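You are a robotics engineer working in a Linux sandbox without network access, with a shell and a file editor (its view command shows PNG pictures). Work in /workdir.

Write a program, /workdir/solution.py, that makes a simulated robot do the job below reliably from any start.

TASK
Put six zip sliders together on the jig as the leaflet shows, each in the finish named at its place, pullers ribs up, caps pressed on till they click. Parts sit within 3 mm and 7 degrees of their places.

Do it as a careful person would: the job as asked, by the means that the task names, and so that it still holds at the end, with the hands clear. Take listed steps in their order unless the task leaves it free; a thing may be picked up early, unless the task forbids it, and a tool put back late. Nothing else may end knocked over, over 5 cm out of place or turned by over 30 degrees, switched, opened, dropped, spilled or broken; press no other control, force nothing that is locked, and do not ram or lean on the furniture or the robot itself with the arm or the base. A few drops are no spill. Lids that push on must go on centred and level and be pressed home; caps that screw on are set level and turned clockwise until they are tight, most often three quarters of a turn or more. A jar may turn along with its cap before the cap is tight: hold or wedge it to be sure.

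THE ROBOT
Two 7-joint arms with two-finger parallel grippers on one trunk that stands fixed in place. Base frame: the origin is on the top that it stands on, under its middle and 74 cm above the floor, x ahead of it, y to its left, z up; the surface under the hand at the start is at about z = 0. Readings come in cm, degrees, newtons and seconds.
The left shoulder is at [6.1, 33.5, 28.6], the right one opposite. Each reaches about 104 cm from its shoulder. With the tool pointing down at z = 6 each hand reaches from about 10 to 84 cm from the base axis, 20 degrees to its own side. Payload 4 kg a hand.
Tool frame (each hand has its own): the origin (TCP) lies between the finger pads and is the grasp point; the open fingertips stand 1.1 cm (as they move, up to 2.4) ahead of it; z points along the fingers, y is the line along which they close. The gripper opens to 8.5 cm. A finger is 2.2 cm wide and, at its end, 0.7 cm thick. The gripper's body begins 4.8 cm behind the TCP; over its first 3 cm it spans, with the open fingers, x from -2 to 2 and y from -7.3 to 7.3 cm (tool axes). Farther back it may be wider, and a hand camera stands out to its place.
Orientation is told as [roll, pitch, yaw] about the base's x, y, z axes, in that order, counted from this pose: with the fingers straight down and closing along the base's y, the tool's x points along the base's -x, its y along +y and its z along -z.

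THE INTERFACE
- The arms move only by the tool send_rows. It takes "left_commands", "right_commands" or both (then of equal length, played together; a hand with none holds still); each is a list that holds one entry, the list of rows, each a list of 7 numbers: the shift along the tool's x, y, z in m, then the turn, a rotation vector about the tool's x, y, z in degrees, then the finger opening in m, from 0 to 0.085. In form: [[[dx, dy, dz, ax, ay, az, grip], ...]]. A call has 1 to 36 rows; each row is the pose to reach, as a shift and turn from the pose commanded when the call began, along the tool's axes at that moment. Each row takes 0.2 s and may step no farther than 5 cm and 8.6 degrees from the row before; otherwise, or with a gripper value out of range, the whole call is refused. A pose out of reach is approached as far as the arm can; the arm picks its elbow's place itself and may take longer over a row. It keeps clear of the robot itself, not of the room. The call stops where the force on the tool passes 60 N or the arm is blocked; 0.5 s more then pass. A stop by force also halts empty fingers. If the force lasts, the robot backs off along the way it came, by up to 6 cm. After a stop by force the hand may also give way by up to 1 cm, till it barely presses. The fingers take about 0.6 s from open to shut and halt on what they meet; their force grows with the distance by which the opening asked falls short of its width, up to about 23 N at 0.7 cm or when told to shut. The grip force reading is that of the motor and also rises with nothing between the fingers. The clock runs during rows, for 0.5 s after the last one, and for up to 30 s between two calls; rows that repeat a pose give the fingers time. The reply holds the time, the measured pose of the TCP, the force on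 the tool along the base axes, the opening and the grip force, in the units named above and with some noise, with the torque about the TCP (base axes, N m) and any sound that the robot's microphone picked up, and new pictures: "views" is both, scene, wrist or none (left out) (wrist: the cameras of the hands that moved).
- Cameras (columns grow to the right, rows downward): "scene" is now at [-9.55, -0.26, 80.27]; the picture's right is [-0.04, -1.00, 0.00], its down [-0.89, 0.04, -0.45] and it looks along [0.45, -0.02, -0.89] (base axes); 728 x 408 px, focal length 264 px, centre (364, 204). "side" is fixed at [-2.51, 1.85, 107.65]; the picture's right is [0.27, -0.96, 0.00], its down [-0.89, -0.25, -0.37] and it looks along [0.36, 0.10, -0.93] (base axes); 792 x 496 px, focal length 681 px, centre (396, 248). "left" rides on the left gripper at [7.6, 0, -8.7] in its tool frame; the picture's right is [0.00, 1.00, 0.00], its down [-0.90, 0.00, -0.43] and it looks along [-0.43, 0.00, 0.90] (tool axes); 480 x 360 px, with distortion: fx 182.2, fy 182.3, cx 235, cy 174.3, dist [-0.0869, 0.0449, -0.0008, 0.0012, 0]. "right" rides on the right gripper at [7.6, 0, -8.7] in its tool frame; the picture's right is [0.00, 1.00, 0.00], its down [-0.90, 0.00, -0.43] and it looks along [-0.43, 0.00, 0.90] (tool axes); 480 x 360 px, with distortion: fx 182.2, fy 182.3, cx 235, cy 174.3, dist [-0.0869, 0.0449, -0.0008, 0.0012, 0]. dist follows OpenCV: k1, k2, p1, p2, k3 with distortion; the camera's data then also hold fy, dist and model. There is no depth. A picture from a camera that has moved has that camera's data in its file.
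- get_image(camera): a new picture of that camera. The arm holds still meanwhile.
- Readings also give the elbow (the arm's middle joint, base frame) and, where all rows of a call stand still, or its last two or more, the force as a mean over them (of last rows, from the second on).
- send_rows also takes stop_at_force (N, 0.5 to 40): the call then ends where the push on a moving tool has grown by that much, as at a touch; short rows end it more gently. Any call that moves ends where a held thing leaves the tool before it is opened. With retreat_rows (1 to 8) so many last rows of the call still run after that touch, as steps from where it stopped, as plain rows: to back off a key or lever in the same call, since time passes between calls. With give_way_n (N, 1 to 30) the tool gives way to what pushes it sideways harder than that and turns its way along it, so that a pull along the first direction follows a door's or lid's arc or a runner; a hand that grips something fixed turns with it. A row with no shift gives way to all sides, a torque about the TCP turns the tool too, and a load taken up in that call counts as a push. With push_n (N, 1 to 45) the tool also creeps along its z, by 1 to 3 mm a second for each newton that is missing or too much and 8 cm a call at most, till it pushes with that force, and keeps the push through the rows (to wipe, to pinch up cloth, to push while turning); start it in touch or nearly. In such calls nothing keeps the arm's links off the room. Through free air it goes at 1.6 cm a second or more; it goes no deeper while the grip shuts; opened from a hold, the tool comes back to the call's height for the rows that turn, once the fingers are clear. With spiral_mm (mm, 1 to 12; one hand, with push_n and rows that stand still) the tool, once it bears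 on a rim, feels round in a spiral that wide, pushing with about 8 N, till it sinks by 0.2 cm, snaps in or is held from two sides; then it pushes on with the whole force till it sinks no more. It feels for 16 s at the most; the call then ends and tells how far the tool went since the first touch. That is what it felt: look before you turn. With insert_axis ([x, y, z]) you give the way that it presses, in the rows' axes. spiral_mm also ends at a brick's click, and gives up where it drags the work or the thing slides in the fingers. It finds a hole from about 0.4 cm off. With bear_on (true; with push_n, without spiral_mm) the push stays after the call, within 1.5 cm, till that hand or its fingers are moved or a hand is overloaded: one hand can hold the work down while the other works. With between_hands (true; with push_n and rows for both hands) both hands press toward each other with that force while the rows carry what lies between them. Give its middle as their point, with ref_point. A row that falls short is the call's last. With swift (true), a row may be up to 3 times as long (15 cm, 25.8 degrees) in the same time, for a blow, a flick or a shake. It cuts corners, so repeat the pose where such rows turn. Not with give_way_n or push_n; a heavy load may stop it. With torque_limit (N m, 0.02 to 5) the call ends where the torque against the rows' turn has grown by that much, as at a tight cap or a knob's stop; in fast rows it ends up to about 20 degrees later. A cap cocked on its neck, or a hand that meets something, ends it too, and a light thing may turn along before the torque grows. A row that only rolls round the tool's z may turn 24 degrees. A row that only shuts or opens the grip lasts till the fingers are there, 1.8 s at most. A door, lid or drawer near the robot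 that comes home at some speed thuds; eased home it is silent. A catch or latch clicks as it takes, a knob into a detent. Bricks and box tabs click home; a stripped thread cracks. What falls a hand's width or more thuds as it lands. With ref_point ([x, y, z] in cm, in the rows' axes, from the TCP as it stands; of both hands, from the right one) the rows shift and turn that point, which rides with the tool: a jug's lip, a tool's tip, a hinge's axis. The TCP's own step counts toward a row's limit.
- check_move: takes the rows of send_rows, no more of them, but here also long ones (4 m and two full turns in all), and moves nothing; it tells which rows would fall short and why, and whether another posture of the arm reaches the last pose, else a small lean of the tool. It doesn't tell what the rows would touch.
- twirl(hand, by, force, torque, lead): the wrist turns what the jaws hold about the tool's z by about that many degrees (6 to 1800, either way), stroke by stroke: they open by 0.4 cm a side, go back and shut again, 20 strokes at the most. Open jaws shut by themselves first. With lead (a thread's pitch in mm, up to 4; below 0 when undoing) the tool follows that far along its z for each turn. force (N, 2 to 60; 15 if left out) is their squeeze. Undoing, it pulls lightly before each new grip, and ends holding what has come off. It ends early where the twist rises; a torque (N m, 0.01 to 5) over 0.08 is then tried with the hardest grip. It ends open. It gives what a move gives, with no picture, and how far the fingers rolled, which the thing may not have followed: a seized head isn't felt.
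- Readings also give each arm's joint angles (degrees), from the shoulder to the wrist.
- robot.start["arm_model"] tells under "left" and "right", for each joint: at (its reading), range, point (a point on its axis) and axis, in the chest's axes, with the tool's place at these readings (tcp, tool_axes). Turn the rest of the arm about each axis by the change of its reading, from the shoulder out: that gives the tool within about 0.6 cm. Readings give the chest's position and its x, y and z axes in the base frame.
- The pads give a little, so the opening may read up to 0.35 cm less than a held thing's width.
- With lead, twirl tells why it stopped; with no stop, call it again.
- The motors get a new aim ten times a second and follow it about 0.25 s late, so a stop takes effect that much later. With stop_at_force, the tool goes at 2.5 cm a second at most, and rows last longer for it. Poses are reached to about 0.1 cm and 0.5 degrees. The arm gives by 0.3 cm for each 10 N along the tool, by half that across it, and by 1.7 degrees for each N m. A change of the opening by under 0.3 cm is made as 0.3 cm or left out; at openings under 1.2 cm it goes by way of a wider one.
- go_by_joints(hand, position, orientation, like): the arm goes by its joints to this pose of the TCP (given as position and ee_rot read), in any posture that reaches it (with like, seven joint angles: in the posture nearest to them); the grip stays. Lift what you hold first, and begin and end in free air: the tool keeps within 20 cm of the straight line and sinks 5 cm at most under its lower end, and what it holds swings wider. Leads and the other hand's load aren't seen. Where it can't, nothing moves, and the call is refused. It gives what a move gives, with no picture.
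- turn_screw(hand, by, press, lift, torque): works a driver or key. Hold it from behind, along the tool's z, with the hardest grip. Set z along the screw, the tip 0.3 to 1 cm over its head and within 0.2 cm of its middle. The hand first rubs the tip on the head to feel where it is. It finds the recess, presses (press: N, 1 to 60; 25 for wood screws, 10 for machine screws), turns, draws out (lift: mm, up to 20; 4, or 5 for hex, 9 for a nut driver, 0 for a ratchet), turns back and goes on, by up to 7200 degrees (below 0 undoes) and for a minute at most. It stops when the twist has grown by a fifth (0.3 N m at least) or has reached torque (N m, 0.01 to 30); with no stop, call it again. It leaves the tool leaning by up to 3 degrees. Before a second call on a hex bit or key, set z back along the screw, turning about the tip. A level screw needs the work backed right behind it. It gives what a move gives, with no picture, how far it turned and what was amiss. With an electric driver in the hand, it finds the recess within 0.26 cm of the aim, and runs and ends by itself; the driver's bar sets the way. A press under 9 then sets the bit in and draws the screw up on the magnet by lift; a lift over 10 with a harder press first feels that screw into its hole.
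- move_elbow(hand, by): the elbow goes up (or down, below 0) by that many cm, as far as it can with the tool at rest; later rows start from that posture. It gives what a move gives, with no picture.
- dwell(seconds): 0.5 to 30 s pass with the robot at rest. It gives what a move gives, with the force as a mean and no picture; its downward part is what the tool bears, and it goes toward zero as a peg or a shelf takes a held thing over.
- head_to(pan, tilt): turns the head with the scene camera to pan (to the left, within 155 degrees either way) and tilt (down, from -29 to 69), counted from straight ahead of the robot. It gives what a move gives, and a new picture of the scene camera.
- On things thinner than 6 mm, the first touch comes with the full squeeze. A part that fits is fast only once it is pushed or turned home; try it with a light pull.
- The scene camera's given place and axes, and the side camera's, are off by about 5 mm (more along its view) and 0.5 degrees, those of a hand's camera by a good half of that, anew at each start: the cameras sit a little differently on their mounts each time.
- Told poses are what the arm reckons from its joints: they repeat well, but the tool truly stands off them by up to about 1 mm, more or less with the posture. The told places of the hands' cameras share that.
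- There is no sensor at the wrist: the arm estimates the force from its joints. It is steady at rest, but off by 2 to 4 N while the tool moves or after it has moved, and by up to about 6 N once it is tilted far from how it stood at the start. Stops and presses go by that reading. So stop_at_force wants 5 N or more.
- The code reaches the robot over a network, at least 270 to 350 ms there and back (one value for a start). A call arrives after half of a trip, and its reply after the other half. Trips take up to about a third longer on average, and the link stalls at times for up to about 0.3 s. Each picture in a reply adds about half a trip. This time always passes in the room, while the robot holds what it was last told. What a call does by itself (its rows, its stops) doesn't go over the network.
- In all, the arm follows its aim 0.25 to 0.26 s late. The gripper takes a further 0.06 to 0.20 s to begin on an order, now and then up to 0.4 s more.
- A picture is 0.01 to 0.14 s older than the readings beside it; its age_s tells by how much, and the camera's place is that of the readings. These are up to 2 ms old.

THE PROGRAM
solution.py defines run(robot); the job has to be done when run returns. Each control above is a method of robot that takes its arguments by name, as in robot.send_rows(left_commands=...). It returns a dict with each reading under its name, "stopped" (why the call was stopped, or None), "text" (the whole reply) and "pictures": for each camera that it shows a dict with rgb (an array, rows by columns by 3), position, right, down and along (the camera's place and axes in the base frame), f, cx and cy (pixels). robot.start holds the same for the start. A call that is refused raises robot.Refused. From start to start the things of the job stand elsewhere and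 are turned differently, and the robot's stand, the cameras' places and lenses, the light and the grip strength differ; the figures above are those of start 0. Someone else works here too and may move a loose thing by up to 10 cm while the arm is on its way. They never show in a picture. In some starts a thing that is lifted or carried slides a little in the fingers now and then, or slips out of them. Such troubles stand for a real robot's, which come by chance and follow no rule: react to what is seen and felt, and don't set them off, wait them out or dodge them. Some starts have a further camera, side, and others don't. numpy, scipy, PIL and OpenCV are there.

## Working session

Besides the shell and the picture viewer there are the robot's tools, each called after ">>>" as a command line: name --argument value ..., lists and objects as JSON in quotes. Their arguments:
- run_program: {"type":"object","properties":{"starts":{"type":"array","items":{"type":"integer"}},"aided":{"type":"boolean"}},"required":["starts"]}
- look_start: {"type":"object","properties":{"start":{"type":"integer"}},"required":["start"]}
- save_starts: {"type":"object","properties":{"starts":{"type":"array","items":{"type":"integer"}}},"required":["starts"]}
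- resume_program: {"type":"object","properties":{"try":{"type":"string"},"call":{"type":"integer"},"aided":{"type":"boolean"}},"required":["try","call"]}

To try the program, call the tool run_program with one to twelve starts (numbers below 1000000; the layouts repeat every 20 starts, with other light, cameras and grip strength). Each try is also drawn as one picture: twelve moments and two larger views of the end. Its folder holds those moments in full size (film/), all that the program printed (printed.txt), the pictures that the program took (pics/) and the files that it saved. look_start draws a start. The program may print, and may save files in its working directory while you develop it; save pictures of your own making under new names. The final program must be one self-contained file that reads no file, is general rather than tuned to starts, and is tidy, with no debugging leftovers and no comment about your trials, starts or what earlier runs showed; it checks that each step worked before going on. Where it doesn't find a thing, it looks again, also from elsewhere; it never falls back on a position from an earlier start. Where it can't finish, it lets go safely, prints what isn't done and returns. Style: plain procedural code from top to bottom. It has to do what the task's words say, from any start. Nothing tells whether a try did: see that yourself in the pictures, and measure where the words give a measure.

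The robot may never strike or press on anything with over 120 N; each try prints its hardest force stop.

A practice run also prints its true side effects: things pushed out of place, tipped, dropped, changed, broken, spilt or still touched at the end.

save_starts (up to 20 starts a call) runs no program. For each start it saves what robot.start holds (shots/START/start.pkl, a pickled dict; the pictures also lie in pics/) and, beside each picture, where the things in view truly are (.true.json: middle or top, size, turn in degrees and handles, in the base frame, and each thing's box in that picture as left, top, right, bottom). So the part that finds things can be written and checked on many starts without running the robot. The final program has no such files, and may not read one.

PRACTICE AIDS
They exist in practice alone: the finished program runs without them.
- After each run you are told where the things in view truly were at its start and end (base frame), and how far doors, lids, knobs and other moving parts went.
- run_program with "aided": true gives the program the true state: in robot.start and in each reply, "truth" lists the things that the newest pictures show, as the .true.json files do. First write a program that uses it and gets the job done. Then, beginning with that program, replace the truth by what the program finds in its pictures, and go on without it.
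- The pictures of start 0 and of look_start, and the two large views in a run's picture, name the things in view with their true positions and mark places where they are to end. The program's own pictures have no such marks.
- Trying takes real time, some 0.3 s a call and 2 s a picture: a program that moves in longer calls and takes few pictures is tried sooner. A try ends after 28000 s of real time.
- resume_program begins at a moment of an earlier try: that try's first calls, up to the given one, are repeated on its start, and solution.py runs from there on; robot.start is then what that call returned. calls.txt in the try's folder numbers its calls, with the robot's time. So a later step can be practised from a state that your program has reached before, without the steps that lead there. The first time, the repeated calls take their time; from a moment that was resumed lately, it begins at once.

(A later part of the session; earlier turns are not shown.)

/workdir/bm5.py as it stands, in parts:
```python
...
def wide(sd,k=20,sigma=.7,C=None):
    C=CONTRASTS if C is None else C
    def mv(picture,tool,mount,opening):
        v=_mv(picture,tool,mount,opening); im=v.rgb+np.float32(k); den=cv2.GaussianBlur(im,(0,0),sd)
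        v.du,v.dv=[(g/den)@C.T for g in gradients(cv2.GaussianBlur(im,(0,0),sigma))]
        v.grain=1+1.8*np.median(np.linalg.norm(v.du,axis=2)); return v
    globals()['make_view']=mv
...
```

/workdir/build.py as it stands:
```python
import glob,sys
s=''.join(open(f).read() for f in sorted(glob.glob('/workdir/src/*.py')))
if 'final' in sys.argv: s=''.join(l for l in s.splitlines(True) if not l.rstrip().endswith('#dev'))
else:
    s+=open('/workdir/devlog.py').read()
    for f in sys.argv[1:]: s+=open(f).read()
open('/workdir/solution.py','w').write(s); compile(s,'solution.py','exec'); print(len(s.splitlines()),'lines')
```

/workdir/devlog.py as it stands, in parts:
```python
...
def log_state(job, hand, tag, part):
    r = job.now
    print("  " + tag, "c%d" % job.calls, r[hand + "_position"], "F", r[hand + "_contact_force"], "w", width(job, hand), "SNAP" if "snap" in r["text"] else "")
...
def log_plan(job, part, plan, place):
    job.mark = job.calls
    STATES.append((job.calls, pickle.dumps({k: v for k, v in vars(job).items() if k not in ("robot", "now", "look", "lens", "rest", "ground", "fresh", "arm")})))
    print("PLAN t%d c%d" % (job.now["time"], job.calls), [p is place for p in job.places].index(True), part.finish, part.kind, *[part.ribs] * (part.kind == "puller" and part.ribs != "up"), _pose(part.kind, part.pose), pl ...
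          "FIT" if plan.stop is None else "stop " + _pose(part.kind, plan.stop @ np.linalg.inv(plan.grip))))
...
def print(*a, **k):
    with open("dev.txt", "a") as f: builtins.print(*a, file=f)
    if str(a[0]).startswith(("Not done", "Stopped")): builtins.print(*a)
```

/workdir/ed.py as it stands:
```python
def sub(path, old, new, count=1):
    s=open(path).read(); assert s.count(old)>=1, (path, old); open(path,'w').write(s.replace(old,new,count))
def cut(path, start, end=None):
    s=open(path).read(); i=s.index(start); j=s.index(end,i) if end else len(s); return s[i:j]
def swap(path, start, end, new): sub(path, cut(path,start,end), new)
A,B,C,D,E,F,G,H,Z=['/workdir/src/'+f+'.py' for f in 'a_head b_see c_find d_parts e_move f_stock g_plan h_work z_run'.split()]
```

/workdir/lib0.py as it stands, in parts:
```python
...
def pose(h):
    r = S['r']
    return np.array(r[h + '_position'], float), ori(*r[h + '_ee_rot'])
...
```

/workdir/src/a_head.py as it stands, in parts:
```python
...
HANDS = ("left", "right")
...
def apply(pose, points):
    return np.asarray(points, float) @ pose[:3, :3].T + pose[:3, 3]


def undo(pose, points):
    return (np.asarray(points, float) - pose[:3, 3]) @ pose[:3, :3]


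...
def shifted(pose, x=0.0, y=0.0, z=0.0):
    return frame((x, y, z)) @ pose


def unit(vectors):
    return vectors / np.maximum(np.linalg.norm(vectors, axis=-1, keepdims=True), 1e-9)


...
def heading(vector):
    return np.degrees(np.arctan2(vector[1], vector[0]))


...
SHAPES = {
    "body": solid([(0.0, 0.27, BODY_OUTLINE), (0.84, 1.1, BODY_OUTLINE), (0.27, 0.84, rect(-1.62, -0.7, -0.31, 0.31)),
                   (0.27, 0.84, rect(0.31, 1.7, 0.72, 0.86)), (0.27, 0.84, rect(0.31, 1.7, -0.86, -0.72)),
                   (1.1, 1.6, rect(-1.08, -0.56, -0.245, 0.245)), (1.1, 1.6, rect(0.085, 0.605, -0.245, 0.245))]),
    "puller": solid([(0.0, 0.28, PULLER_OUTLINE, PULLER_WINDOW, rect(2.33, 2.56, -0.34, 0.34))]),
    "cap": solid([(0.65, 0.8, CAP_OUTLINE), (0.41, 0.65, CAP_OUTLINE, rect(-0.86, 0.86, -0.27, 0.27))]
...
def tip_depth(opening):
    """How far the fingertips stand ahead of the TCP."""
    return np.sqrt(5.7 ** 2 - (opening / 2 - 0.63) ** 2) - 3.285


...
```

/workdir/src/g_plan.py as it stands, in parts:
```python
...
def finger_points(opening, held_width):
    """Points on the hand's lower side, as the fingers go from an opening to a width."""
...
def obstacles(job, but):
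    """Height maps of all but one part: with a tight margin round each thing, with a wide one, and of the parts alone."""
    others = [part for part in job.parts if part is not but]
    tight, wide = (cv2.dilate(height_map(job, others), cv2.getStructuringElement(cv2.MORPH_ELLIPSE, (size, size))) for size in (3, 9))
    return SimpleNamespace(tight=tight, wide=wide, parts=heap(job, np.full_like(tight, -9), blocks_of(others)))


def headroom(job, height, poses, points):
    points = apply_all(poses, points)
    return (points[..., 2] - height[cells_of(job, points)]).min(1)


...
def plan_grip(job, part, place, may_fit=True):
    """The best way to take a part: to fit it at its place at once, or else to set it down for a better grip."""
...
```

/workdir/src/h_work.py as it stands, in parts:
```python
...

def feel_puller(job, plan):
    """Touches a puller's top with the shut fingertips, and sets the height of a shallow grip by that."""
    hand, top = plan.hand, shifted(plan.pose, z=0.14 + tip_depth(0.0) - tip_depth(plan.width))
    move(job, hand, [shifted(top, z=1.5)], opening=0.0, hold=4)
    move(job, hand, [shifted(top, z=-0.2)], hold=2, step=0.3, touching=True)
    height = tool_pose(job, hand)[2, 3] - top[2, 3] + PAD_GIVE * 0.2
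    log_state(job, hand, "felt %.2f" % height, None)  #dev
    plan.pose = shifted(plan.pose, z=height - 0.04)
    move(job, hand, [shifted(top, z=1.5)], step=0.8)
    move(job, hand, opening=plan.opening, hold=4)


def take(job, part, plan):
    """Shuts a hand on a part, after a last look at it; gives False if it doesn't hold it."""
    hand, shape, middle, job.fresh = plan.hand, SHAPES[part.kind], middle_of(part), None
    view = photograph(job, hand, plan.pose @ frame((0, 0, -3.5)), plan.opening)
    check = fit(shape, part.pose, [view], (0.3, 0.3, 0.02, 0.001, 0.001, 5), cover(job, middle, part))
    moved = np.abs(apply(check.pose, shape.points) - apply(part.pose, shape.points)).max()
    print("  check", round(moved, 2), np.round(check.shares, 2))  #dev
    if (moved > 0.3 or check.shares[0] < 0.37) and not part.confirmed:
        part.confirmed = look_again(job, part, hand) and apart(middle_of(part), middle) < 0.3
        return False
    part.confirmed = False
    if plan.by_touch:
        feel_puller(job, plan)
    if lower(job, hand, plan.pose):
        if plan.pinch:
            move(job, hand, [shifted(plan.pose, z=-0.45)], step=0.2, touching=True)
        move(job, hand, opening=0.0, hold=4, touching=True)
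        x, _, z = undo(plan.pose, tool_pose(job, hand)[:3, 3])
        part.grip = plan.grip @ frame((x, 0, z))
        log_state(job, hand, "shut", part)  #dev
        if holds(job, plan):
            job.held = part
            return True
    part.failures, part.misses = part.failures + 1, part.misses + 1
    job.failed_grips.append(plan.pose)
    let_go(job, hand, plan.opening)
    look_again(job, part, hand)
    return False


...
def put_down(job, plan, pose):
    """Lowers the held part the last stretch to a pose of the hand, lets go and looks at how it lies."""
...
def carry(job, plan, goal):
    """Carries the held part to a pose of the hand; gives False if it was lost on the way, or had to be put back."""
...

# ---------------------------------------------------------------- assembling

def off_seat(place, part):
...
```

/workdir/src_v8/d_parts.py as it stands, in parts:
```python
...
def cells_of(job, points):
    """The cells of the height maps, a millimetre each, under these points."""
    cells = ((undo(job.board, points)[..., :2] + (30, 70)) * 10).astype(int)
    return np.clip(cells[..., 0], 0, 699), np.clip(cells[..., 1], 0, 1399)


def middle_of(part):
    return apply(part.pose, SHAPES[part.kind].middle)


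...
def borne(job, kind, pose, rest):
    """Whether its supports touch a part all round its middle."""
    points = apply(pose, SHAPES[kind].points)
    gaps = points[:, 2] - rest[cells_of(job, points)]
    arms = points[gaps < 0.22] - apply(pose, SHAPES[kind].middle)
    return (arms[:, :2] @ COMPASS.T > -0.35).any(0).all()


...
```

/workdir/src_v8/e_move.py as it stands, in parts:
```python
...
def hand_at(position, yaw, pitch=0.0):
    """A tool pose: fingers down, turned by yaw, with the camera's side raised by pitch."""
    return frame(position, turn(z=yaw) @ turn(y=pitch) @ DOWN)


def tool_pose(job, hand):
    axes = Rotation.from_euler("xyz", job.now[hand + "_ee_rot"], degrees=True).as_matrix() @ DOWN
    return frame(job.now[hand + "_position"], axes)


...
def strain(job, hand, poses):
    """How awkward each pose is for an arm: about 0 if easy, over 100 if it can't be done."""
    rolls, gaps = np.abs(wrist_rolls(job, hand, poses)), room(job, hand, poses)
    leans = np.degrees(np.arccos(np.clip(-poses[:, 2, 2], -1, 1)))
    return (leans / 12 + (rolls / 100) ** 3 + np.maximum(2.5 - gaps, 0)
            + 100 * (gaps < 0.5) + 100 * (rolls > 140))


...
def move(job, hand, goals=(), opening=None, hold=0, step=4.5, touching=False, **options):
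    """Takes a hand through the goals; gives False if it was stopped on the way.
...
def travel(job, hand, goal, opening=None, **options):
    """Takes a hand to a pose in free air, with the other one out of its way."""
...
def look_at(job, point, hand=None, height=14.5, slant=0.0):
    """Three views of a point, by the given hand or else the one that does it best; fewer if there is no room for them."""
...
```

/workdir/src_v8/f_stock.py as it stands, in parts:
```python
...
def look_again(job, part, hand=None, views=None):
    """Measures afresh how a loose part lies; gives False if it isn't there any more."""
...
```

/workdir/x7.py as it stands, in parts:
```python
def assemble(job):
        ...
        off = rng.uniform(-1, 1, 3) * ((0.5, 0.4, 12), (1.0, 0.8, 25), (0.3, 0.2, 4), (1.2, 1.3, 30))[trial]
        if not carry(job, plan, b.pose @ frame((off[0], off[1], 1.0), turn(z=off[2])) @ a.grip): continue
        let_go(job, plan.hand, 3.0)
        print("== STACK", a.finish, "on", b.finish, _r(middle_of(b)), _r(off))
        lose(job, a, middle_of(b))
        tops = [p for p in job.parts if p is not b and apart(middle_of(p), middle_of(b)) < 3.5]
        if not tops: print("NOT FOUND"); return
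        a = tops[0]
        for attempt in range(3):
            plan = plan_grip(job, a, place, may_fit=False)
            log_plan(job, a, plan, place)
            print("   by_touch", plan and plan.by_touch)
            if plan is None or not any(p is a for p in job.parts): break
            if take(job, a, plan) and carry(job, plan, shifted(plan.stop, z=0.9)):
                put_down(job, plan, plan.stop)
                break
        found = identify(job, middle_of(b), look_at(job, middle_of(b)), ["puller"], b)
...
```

```bash
cd /workdir; cp src_v8/g_plan.py src/g_plan.py; cat > e17.py <<'E'
from ed import *
swap(H,'def feel_puller','def take(job','')
sub(H,'''    if plan.by_touch:
        feel_puller(job, plan)
''','')
sub(H,'''# ---------------------------------------------------------------- assembling
''','''def puller_under(job, part):
    """The loose puller on which another one lies, if any."""
    for other in job.parts:
        if part.kind == other.kind == "puller" and not other.seated and middle_of(other)[2] < middle_of(part)[2] - 0.04:
            x, y, _ = undo(other.pose, apply(part.pose, SHAPES["puller"].points)).T
            if ((np.abs(x) < 3.0) & (np.abs(y) < 1.0)).mean() > 0.1:
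                return other
    return None


def drag_off(job, part, under):
    """Draws a puller sideways off the one under it with the shut fingertips; a grip would take both."""
    points, maps, ways = apply(part.pose, SHAPES["puller"].points), obstacles(job, part), []
    for side, yaw, hand in product((1, -1), (0, 180), HANDS):
        across = side * unit(under.pose[:3, 1] * (1, 1, 0))
        shift = across * (1.7 - ((points - middle_of(under)) @ across).min())
        top = hand_at(middle_of(part) + (0, 0, 0.14 + tip_depth(0.0)), heading(part.pose[:, 0]) + yaw)
        poses, moved = np.array([top, shifted(top, *shift)]), shifted(part.pose, *shift[:2], -0.2)
        cost = strain(job, hand, poses).max() + np.linalg.norm(shift) + 5 * (not borne(job, "puller", moved, job.rest))
        cost += 30 * (maps.wide[cells_of(job, points + shift)] > middle_of(under)[2]).mean()
        ways.append((cost + 100 * (headroom(job, maps.tight, poses, finger_points(0.35, 0.0)).min() < 0), hand, top, shift))
    cost, hand, top, shift = min(ways, key=lambda way: way[0])
    print("  DRAG", hand, round(cost, 1), np.round(shift, 1))  #dev
    part.failures += 1
    if cost < 100 and travel(job, hand, shifted(top, z=2.0), 0.0, hold=3):
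        move(job, hand, [shifted(top, z=-0.45)], hold=2, step=0.3, touching=True)
        log_state(job, hand, "pressed %.2f" % (tool_pose(job, hand)[2, 3] - top[2, 3]), None)  #dev
        move(job, hand, [shifted(top, *shift[:2], -0.5)], hold=2, step=0.3, touching=True)
        log_state(job, hand, "dragged %.2f" % (tool_pose(job, hand)[2, 3] - top[2, 3]), None)  #dev
        move(job, hand, [shifted(top, *shift[:2], 2.5)], step=1.0)
        part.pose = shifted(part.pose, *shift[:2], -0.28)
        look_again(job, under, hand)
        look_again(job, part, hand)


# ---------------------------------------------------------------- assembling
''')
s=open('x7.py').read()
i=s.index('        for attempt in range(3)')
s=s[:i]+'''        for attempt in range(4):
            if not any(p is a for p in job.parts): print("GONE"); break
            under = puller_under(job, a)
            if under is not None and attempt < 2:
                drag_off(job, a, under); continue
            plan = plan_grip(job, a, place, may_fit=False)
            log_plan(job, a, plan, place)
            if plan is None: break
            if take(job, a, plan) and carry(job, plan, shifted(plan.stop, z=0.9)):
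                put_down(job, plan, plan.stop)
                break
'''
open('x7.py','w').write(s)
E
python e17.py; python build.py x7.py; diff src/h_work.py src_v8/h_work.py | head -80
```

```text
1971 lines
135,169d134
< def puller_under(job, part):
<     """The loose puller on which another one lies, if any."""
<     for other in job.parts:
<         if part.kind == other.kind == "puller" and not other.seated and middle_of(other)[2] < middle_of(part)[2] - 0.04:
<             x, y, _ = undo(other.pose, apply(part.pose, SHAPES["puller"].points)).T
<             if ((np.abs(x) < 3.0) & (np.abs(y) < 1.0)).mean() > 0.1:
<                 return other
<     return None
< 
< 
< def drag_off(job, part, under):
<     """Draws a puller sideways off the one under it with the shut fingertips; a grip would take both."""
<     points, maps, ways = apply(part.pose, SHAPES["puller"].points), obstacles(job, part), []
<     for side, yaw, hand in product((1, -1), (0, 180), HANDS):
<         across = side * unit(under.pose[:3, 1] * (1, 1, 0))
<         shift = across * (1.7 - ((points - middle_of(under)) @ across).min())
<         top = hand_at(middle_of(part) + (0, 0, 0.14 + tip_depth(0.0)), heading(part.pose[:, 0]) + yaw)
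<         poses, moved = np.array([top, shifted(top, *shift)]), shifted(part.pose, *shift[:2], -0.2)
<         cost = strain(job, hand, poses).max() + np.linalg.norm(shift) + 5 * (not borne(job, "puller", moved, job.rest))
<         cost += 30 * (maps.wide[cells_of(job, points + shift)] > middle_of(under)[2]).mean()
<         ways.append((cost + 100 * (headroom(job, maps.tight, poses, finger_points(0.35, 0.0)).min() < 0), hand, top, shift))
<     cost, hand, top, shift = min(ways, key=lambda way: way[0])
<     print("  DRAG", hand, round(cost, 1), np.round(shift, 1))  #dev
<     part.failures += 1
<     if cost < 100 and travel(job, hand, shifted(top, z=2.0), 0.0, hold=3):
<         move(job, hand, [shifted(top, z=-0.45)], hold=2, step=0.3, touching=True)
<         log_state(job, hand, "pressed %.2f" % (tool_pose(job, hand)[2, 3] - top[2, 3]), None)  #dev
<         move(job, hand, [shifted(top, *shift[:2], -0.5)], hold=2, step=0.3, touching=True)
<         log_state(job, hand, "dragged %.2f" % (tool_pose(job, hand)[2, 3] - top[2, 3]), None)  #dev
<         move(job, hand, [shifted(top, *shift[:2], 2.5)], step=1.0)
<         part.pose = shifted(part.pose, *shift[:2], -0.28)
<         look_again(job, under, hand)
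<         look_again(job, part, hand)
< 
< 
299c264
<     caught_early, heights = job.clicked, []
---
>     height = 0.0
302,303c267
<         height = tool_pose(job, hand)[2, 3] - top[2, 3] + PAD_GIVE * depth
<         heights.append(height)
---
>         before, height = height, tool_pose(job, hand)[2, 3] - top[2, 3] + PAD_GIVE * depth
305,306c269
<         sank = job.clicked and not caught_early and heights[0] - height > 0.035
<         down = (job.clicked or depth == 1.5) and -0.2 < height < (0.2 if sank else 0.09)
---
>         down = (job.clicked or depth == 1.5) and -0.2 < height < (0.14 if job.clicked and before - height > 0.06 else 0.09)
323,325c286
<     move(job, hand, [shifted(grip, z=0.1)], hold=2, step=0.2, touching=True)
<     log_state(job, hand, "set back %.2f" % (tool_pose(job, hand)[2, 3] - grip[2, 3]), None)  #dev
<     move(job, hand, [shifted(tool_pose(job, hand), z=0.15)], hold=1, touching=True)
---
>     move(job, hand, [shifted(grip, z=0.2)], hold=2, step=0.2, touching=True)
348,351c309,311
<     for _ in range(3):
<         if job.clicked and not down:
<             ease_cap(job, hand, top)
<             down, height = push_cap(job, hand, top)
---
>     if job.clicked and not down:
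>         ease_cap(job, hand, top)
>         down, height = push_cap(job, hand, top)
```

```bash
cd /workdir; python - <<'E'
from ed import *
sub(H,'''        look_again(job, under, hand)
        look_again(job, part, hand)
''','''        views = look_at(job, (middle_of(part) + middle_of(under)) / 2, hand)
        for puller in (part, under):
            look_again(job, puller, views=views)
''')
E
python build.py x7.py
```

```text
1972 lines
```

>>> run_program --starts '[0,1,2,5,8,10]'

```text
start 0: the program ran to its end; ended at 626 s after 175 calls; force stops 0; side effects: none; picture: runs/039_start0/film.png
truly, at the start (base frame, cm): gold slider body middle [51.5, 31.7, 1.3], turned 59.0 degrees; gold slider puller middle [44.5, 11.2, 1.9], turned -93.0 degrees; black slider body middle [31.9, 42.3, 0.8], turned 123.0 degrees; black slider puller middle [44.5, -9.6, 1.9], turned -92.0 degrees; silver slider body middle [45.3, 35.2, 1.7], turned -96.0 degrees; silver slider puller middle [44.5, 16.6, 1.9], turned -88.0 degrees; black slider body middle [44.9, 27.1, 1.7], turned -39.0 degrees; black slider puller middle [44.5, 6.1, 1.9], turned -89.0 degrees; silver slider body middle [22.2, 34.7, 1.7], turned 118.0 degrees; silver slider puller middle [44.5, -4.2, 1.9], turned -87.0 degrees; gold slider body middle [39.6, 41.1, 0.8], turned -130.0 degrees; gold slider puller middle [44.5, 0.9, 1.9], turned -91.0 degrees; gold slider cap middle [43.6, -21.4, 1.3], turned -47.0 degrees; black slider cap middle [25.3, -28.1, 1.3], turned -160.0 degrees; silver slider cap middle [41.8, -30.6, 0.4], turned 96.0 degrees; black slider cap middle [39.8, -22.0, 1.3], turned -3.0 degrees
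truly, at the end (base frame, cm): gold slider body middle [51.5, 31.7, 1.3], turned 59.0 degrees; gold slider puller middle [44.5, 11.2, 1.9], turned -93.0 degrees; black slider body middle [31.9, 42.3, 0.8], turned 123.0 degrees; black slider puller middle [44.6, 16.6, 1.9], turned 91.0 degrees; silver slider body middle [45.3, 35.2, 1.7], turned -96.0 degrees; silver slider puller middle [44.2, 12.3, 2.1], turned -96.0 degrees; black slider body middle [44.9, 27.1, 1.7], turned -39.0 degrees; black slider puller middle [44.5, 6.2, 1.9], turned -89.0 degrees; silver slider body middle [22.2, 34.7, 1.7], turned 118.0 degrees; silver slider puller middle [44.7, -6.9, 1.9], turned -93.0 degrees; gold slider body middle [39.6, 41.1, 0.8], turned -130.0 degrees; gold slider puller middle [44.5, 0.9, 1.9], turned -91.0 degrees; gold slider cap middle [43.6, -21.4, 1.3], turned -47.0 degrees; black slider cap middle [25.3, -28.1, 1.3], turned -160.0 degrees; silver slider cap middle [41.8, -30.6, 0.4], turned 96.0 degrees; black slider cap middle [39.8, -22.0, 1.3], turned -3.0 degrees
Not done: the gold puller at place 1 from the left.
Not done: the gold cap at place 1 from the left.
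Not done: the black puller at place 2 from the left.
Not done: the black cap at place 2 from the left.
Not done: the silver puller at place 3 from the left.
Not done: the silver cap at place 3 from the left.
Not done: the black puller at place 4 from the left.
Not done: the black cap at place 4 from the left.
Not done: the silver puller at place 5 from the left.
Not done: the silver cap at place 5 from the left.
Not done: the gold puller at place 6 from the left.
Not done: the gold cap at place 6 from the left.

start 1: the program ran to its end; ended at 1386 s after 363 calls; force stops 0; side effects: none; picture: runs/039_start1/film.png
truly, at the start (base frame, cm): gold slider body middle [18.6, 29.1, 1.7], turned 82.0 degrees; gold slider puller middle [39.5, 6.2, 1.9], turned -93.0 degrees; black slider body middle [29.0, 37.6, 0.8], turned -144.0 degrees; black slider puller middle [39.5, -14.6, 1.9], turned -92.0 degrees; silver slider body middle [22.3, 22.4, 1.7], turned -179.0 degrees; silver slider puller middle [39.5, 11.6, 1.9], turned -88.0 degrees; black slider body middle [38.4, 32.2, 1.5], turned 118.0 degrees; black slider puller middle [39.5, 1.1, 1.9], turned -89.0 degrees; silver slider body middle [26.6, 22.7, 1.7], turned 177.0 degrees; silver slider puller middle [39.5, -9.2, 1.9], turned -87.0 degrees; gold slider body middle [31.8, 28.5, 1.7], turned -105.0 degrees; gold slider puller middle [39.5, -4.1, 1.9], turned -91.0 degrees; gold slider cap middle [37.0, -24.1, 1.3], turned -83.0 degrees; black slider cap middle [15.0, -34.5, 0.4], turned -23.0 degrees; silver slider cap middle [30.1, -32.0, 1.3], turned 73.0 degrees; black slider cap middle [29.5, -24.1, 1.3], turned -79.0 degrees
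truly, at the end (base frame, cm): gold slider body middle [18.6, 29.1, 1.7], turned 82.0 degrees; gold slider puller middle [39.6, 1.2, 1.9], turned -90.0 degrees; black slider body middle [29.0, 37.6, 0.8], turned -144.0 degrees; black slider puller middle [39.7, -11.8, 1.9], turned -90.0 degrees; silver slider body middle [22.3, 22.4, 1.7], turned -179.0 degrees; silver slider puller middle [39.5, 11.6, 1.9], turned -88.0 degrees; black slider body middle [38.4, 32.2, 1.5], turned 118.0 degrees; black slider puller middle [42.3, 6.8, 1.8], turned -85.0 degrees; silver slider body middle [26.6, 22.7, 1.7], turned 177.0 degrees; silver slider puller middle [39.7, -11.7, 2.2], turned -89.0 degrees; gold slider body middle [31.8, 28.5, 1.7], turned -105.0 degrees; gold slider puller middle [39.7, -4.1, 1.9], turned -90.0 degrees; gold slider cap middle [37.0, -24.1, 1.3], turned -83.0 degrees; black slider cap middle [15.0, -34.5, 0.4], turned -23.0 degrees; silver slider cap middle [30.1, -32.0, 1.3], turned 73.0 degrees; black slider cap middle [29.5, -24.1, 1.3], turned -79.0 degrees
Not done: the gold puller at place 1 from the left.
Not done: the gold cap at place 1 from the left.
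Not done: the black puller at place 2 from the left.
Not done: the black cap at place 2 from the left.
Not done: the silver puller at place 3 from the left.
Not done: the silver cap at place 3 from the left.
Not done: the black puller at place 4 from the left.
Not done: the black cap at place 4 from the left.
Not done: the silver puller at place 5 from the left.
Not done: the silver cap at place 5 from the left.
Not done: the gold puller at place 6 from the left.
Not done: the gold cap at place 6 from the left.

start 2: the program ran to its end; ended at 600 s after 180 calls; force stops 0; side effects: none; picture: runs/039_start2/film.png
truly, at the start (base frame, cm): gold slider body middle [25.2, 18.6, 1.7], turned -144.0 degrees; gold slider puller middle [44.5, 1.2, 1.9], turned -93.0 degrees; black slider body middle [35.2, 22.2, 1.7], turned 145.0 degrees; black slider puller middle [44.5, -19.6, 1.9], turned -92.0 degrees; silver slider body middle [46.0, 25.2, 1.7], turned 35.0 degrees; silver slider puller middle [44.5, 6.6, 1.9], turned -88.0 degrees; black slider body middle [46.2, 18.1, 1.7], turned 68.0 degrees; black slider puller middle [44.5, -3.8, 1.9], turned -89.0 degrees; silver slider body middle [23.2, 27.7, 0.8], turned -100.0 degrees; silver slider puller middle [44.5, -14.1, 1.9], turned -87.0 degrees; gold slider body middle [38.3, 31.9, 0.8], turned 143.0 degrees; gold slider puller middle [44.5, -9.1, 1.9], turned -91.0 degrees; gold slider cap middle [42.0, -29.1, 1.3], turned -83.0 degrees; black slider cap middle [24.1, -39.0, 1.3], turned -153.0 degrees; silver slider cap middle [37.9, -38.4, 1.3], turned -22.0 degrees; black slider cap middle [32.4, -32.2, 1.3], turned 52.0 degrees
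truly, at the end (base frame, cm): gold slider body middle [25.2, 18.6, 1.7], turned -144.0 degrees; gold slider puller middle [45.1, -1.7, 1.0], turned -171.0 degrees; black slider body middle [35.2, 22.2, 1.7], turned 145.0 degrees; black slider puller middle [44.5, -19.6, 1.9], turned -92.0 degrees; silver slider body middle [46.0, 25.2, 1.7], turned 35.0 degrees; silver slider puller middle [49.6, 4.1, 1.4], turned -105.0 degrees; black slider body middle [46.2, 18.1, 1.7], turned 68.0 degrees; black slider puller middle [47.8, 4.7, 1.7], turned -139.0 degrees; silver slider body middle [23.2, 27.7, 0.8], turned -100.0 degrees; silver slider puller middle [44.6, -13.8, 1.9], turned -89.0 degrees; gold slider body middle [38.3, 31.9, 0.8], turned 143.0 degrees; gold slider puller middle [44.6, -9.1, 1.9], turned -89.0 degrees; gold slider cap middle [42.0, -29.1, 1.3], turned -83.0 degrees; black slider cap middle [24.1, -39.0, 1.3], turned -153.0 degrees; silver slider cap middle [37.9, -38.4, 1.3], turned -22.0 degrees; black slider cap middle [32.4, -32.2, 1.3], turned 52.0 degrees
Not done: the gold puller at place 1 from the left.
Not done: the gold cap at place 1 from the left.
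Not done: the black puller at place 2 from the left.
Not done: the black cap at place 2 from the left.
Not done: the silver puller at place 3 from the left.
Not done: the silver cap at place 3 from the left.
Not done: the black puller at place 4 from the left.
Not done: the black cap at place 4 from the left.
Not done: the silver puller at place 5 from the left.
Not done: the silver cap at place 5 from the left.
Not done: the gold puller at place 6 from the left.
Not done: the gold cap at place 6 from the left.

start 5: the program ran to its end; ended at 1991 s after 450 calls; force stops 0; side effects: none; picture: runs/039_start5/film.png
truly, at the start (base frame, cm): gold slider body middle [18.9, 29.2, 1.7], turned -162.0 degrees; gold slider puller middle [39.5, 16.2, 1.9], turned -93.0 degrees; black slider body middle [26.7, 47.0, 0.8], turned 1.0 degrees; black slider puller middle [39.5, -4.6, 1.9], turned -92.0 degrees; silver slider body middle [18.9, 43.1, 0.8], turned -73.0 degrees; silver slider puller middle [39.5, 21.6, 1.9], turned -88.0 degrees; black slider body middle [37.0, 31.1, 1.7], turned -92.0 degrees; black slider puller middle [39.5, 11.2, 1.9], turned -89.0 degrees; silver slider body middle [42.5, 38.3, 1.7], turned 4.0 degrees; silver slider puller middle [39.5, 0.9, 1.9], turned -87.0 degrees; gold slider body middle [34.4, 45.6, 0.8], turned 47.0 degrees; gold slider puller middle [39.5, 5.9, 1.9], turned -91.0 degrees; gold slider cap middle [32.6, -14.5, 1.3], turned 128.0 degrees; black slider cap middle [14.9, -24.9, 0.5], turned 14.0 degrees; silver slider cap middle [29.5, -20.3, 1.3], turned -93.0 degrees; black slider cap middle [26.9, -15.5, 1.3], turned 52.0 degrees
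truly, at the end (base frame, cm): gold slider body middle [18.9, 29.2, 1.7], turned -162.0 degrees; gold slider puller middle [39.6, 16.4, 1.9], turned -90.0 degrees; black slider body middle [26.7, 47.0, 0.8], turned 1.0 degrees; black slider puller middle [39.5, -4.6, 1.9], turned -92.0 degrees; silver slider body middle [18.9, 43.1, 0.8], turned -73.0 degrees; silver slider puller middle [39.5, 21.4, 1.9], turned -88.0 degrees; black slider body middle [37.0, 31.1, 1.7], turned -92.0 degrees; black slider puller middle [39.7, 8.6, 1.9], turned -90.0 degrees; silver slider body middle [42.5, 38.3, 1.7], turned 4.0 degrees; silver slider puller middle [39.7, 3.3, 1.9], turned -90.0 degrees; gold slider body middle [34.4, 45.6, 0.8], turned 47.0 degrees; gold slider puller middle [39.7, 9.5, 2.2], turned -88.0 degrees; gold slider cap middle [32.6, -14.5, 1.3], turned 128.0 degrees; black slider cap middle [14.9, -24.9, 0.5], turned 14.0 degrees; silver slider cap middle [29.5, -20.3, 1.3], turned -93.0 degrees; black slider cap middle [26.9, -15.5, 1.3], turned 52.0 degrees
Not done: the gold puller at place 1 from the left.
Not done: the gold cap at place 1 from the left.
Not done: the black puller at place 2 from the left.
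Not done: the black cap at place 2 from the left.
Not done: the silver puller at place 3 from the left.
Not done: the silver cap at place 3 from the left.
Not done: the black puller at place 4 from the left.
Not done: the black cap at place 4 from the left.
Not done: the silver puller at place 5 from the left.
Not done: the silver cap at place 5 from the left.
Not done: the gold puller at place 6 from the left.
Not done: the gold cap at place 6 from the left.

start 8: the program ran to its end; ended at 1210 s after 305 calls; force stops 0; side effects: none; picture: runs/039_start8/film.png
truly, at the start (base frame, cm): gold slider body middle [40.1, 21.8, 1.7], turned -169.0 degrees; gold slider puller middle [39.5, 6.2, 1.9], turned -93.0 degrees; black slider body middle [29.7, 37.8, 0.8], turned -64.0 degrees; black slider puller middle [39.5, -14.6, 1.9], turned -92.0 degrees; silver slider body middle [37.0, 27.3, 1.7], turned -95.0 degrees; silver slider puller middle [39.5, 11.6, 1.9], turned -88.0 degrees; black slider body middle [16.8, 22.1, 1.7], turned -4.0 degrees; black slider puller middle [39.5, 1.2, 1.9], turned -89.0 degrees; silver slider body middle [24.0, 20.4, 1.7], turned 142.0 degrees; silver slider puller middle [39.5, -9.1, 1.9], turned -87.0 degrees; gold slider body middle [23.8, 37.6, 0.8], turned -3.0 degrees; gold slider puller middle [39.5, -4.1, 1.9], turned -91.0 degrees; gold slider cap middle [37.0, -24.1, 1.3], turned -83.0 degrees; black slider cap middle [19.2, -39.8, 0.4], turned -29.0 degrees; silver slider cap middle [32.2, -33.5, 1.3], turned -52.0 degrees; black slider cap middle [29.5, -24.1, 1.3], turned -79.0 degrees
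truly, at the end (base frame, cm): gold slider body middle [40.1, 21.8, 1.7], turned -169.0 degrees; gold slider puller middle [39.4, -0.3, 1.9], turned -103.0 degrees; black slider body middle [29.7, 37.8, 0.8], turned -64.0 degrees; black slider puller middle [39.5, -14.6, 1.9], turned -92.0 degrees; silver slider body middle [37.0, 27.3, 1.7], turned -95.0 degrees; silver slider puller middle [39.5, 11.6, 1.9], turned -88.0 degrees; black slider body middle [16.8, 22.1, 1.7], turned -4.0 degrees; black slider puller middle [38.0, -2.5, 2.0], turned -91.0 degrees; silver slider body middle [24.0, 20.4, 1.7], turned 142.0 degrees; silver slider puller middle [39.1, -2.0, 2.2], turned -103.0 degrees; gold slider body middle [23.8, 37.6, 0.8], turned -3.0 degrees; gold slider puller middle [39.7, -6.7, 1.9], turned -90.0 degrees; gold slider cap middle [37.0, -24.1, 1.3], turned -83.0 degrees; black slider cap middle [19.2, -39.8, 0.4], turned -29.0 degrees; silver slider cap middle [32.2, -33.5, 1.3], turned -52.0 degrees; black slider cap middle [29.5, -24.1, 1.3], turned -79.0 degrees
Not done: the gold puller at place 1 from the left.
Not done: the gold cap at place 1 from the left.
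Not done: the black puller at place 2 from the left.
Not done: the black cap at place 2 from the left.
Not done: the silver puller at place 3 from the left.
Not done: the silver cap at place 3 from the left.
Not done: the black puller at place 4 from the left.
Not done: the black cap at place 4 from the left.
Not done: the silver puller at place 5 from the left.
Not done: the silver cap at place 5 from the left.
Not done: the gold puller at place 6 from the left.
Not done: the gold cap at place 6 from the left.

start 10: the program ran to its end; ended at 608 s after 192 calls; force stops 0; side effects: none; picture: runs/039_start10/film.png
truly, at the start (base frame, cm): gold slider body middle [20.9, 22.9, 0.8], turned -69.0 degrees; gold slider puller middle [44.5, -3.8, 1.9], turned -93.0 degrees; black slider body middle [31.6, 17.3, 1.7], turned -136.0 degrees; black slider puller middle [44.5, -24.6, 1.9], turned -92.0 degrees; silver slider body middle [34.4, 11.3, 1.7], turned -43.0 degrees; silver slider puller middle [44.5, 1.6, 1.9], turned -88.0 degrees; black slider body middle [43.1, 19.5, 1.7], turned -151.0 degrees; black slider puller middle [44.5, -8.9, 1.9], turned -89.0 degrees; silver slider body middle [49.0, 18.4, 1.7], turned 139.0 degrees; silver slider puller middle [44.5, -19.2, 1.9], turned -87.0 degrees; gold slider body middle [30.5, 26.1, 0.8], turned -57.0 degrees; gold slider puller middle [44.5, -14.1, 1.9], turned -91.0 degrees; gold slider cap middle [42.0, -34.1, 1.3], turned -83.0 degrees; black slider cap middle [21.5, -38.0, 1.3], turned -71.0 degrees; silver slider cap middle [32.4, -38.3, 1.3], turned -175.0 degrees; black slider cap middle [34.5, -34.1, 1.3], turned -79.0 degrees
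truly, at the end (base frame, cm): gold slider body middle [20.9, 22.9, 0.8], turned -69.0 degrees; gold slider puller middle [44.5, -3.6, 1.9], turned -92.0 degrees; black slider body middle [31.6, 17.3, 1.7], turned -136.0 degrees; black slider puller middle [44.5, -24.6, 1.9], turned -92.0 degrees; silver slider body middle [34.4, 11.3, 1.7], turned -43.0 degrees; silver slider puller middle [44.7, 1.5, 1.9], turned -90.0 degrees; black slider body middle [43.1, 19.5, 1.7], turned -151.0 degrees; black slider puller middle [44.5, -9.0, 1.9], turned -91.0 degrees; silver slider body middle [49.0, 18.4, 1.7], turned 139.0 degrees; silver slider puller middle [44.6, -19.2, 1.9], turned -87.0 degrees; gold slider body middle [30.5, 26.1, 0.8], turned -57.0 degrees; gold slider puller middle [45.5, -14.2, 1.9], turned -99.0 degrees; gold slider cap middle [42.0, -34.1, 1.3], turned -83.0 degrees; black slider cap middle [21.5, -38.0, 1.3], turned -71.0 degrees; silver slider cap middle [32.4, -38.3, 1.3], turned -175.0 degrees; black slider cap middle [34.5, -34.1, 1.3], turned -79.0 degrees
Not done: the gold puller at place 1 from the left.
Not done: the gold cap at place 1 from the left.
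Not done: the black puller at place 2 from the left.
Not done: the black cap at place 2 from the left.
Not done: the silver puller at place 3 from the left.
Not done: the silver cap at place 3 from the left.
Not done: the black puller at place 4 from the left.
Not done: the black cap at place 4 from the left.
Not done: the silver puller at place 5 from the left.
Not done: the silver cap at place 5 from the left.
Not done: the gold puller at place 6 from the left.
Not done: the gold cap at place 6 from the left.
```

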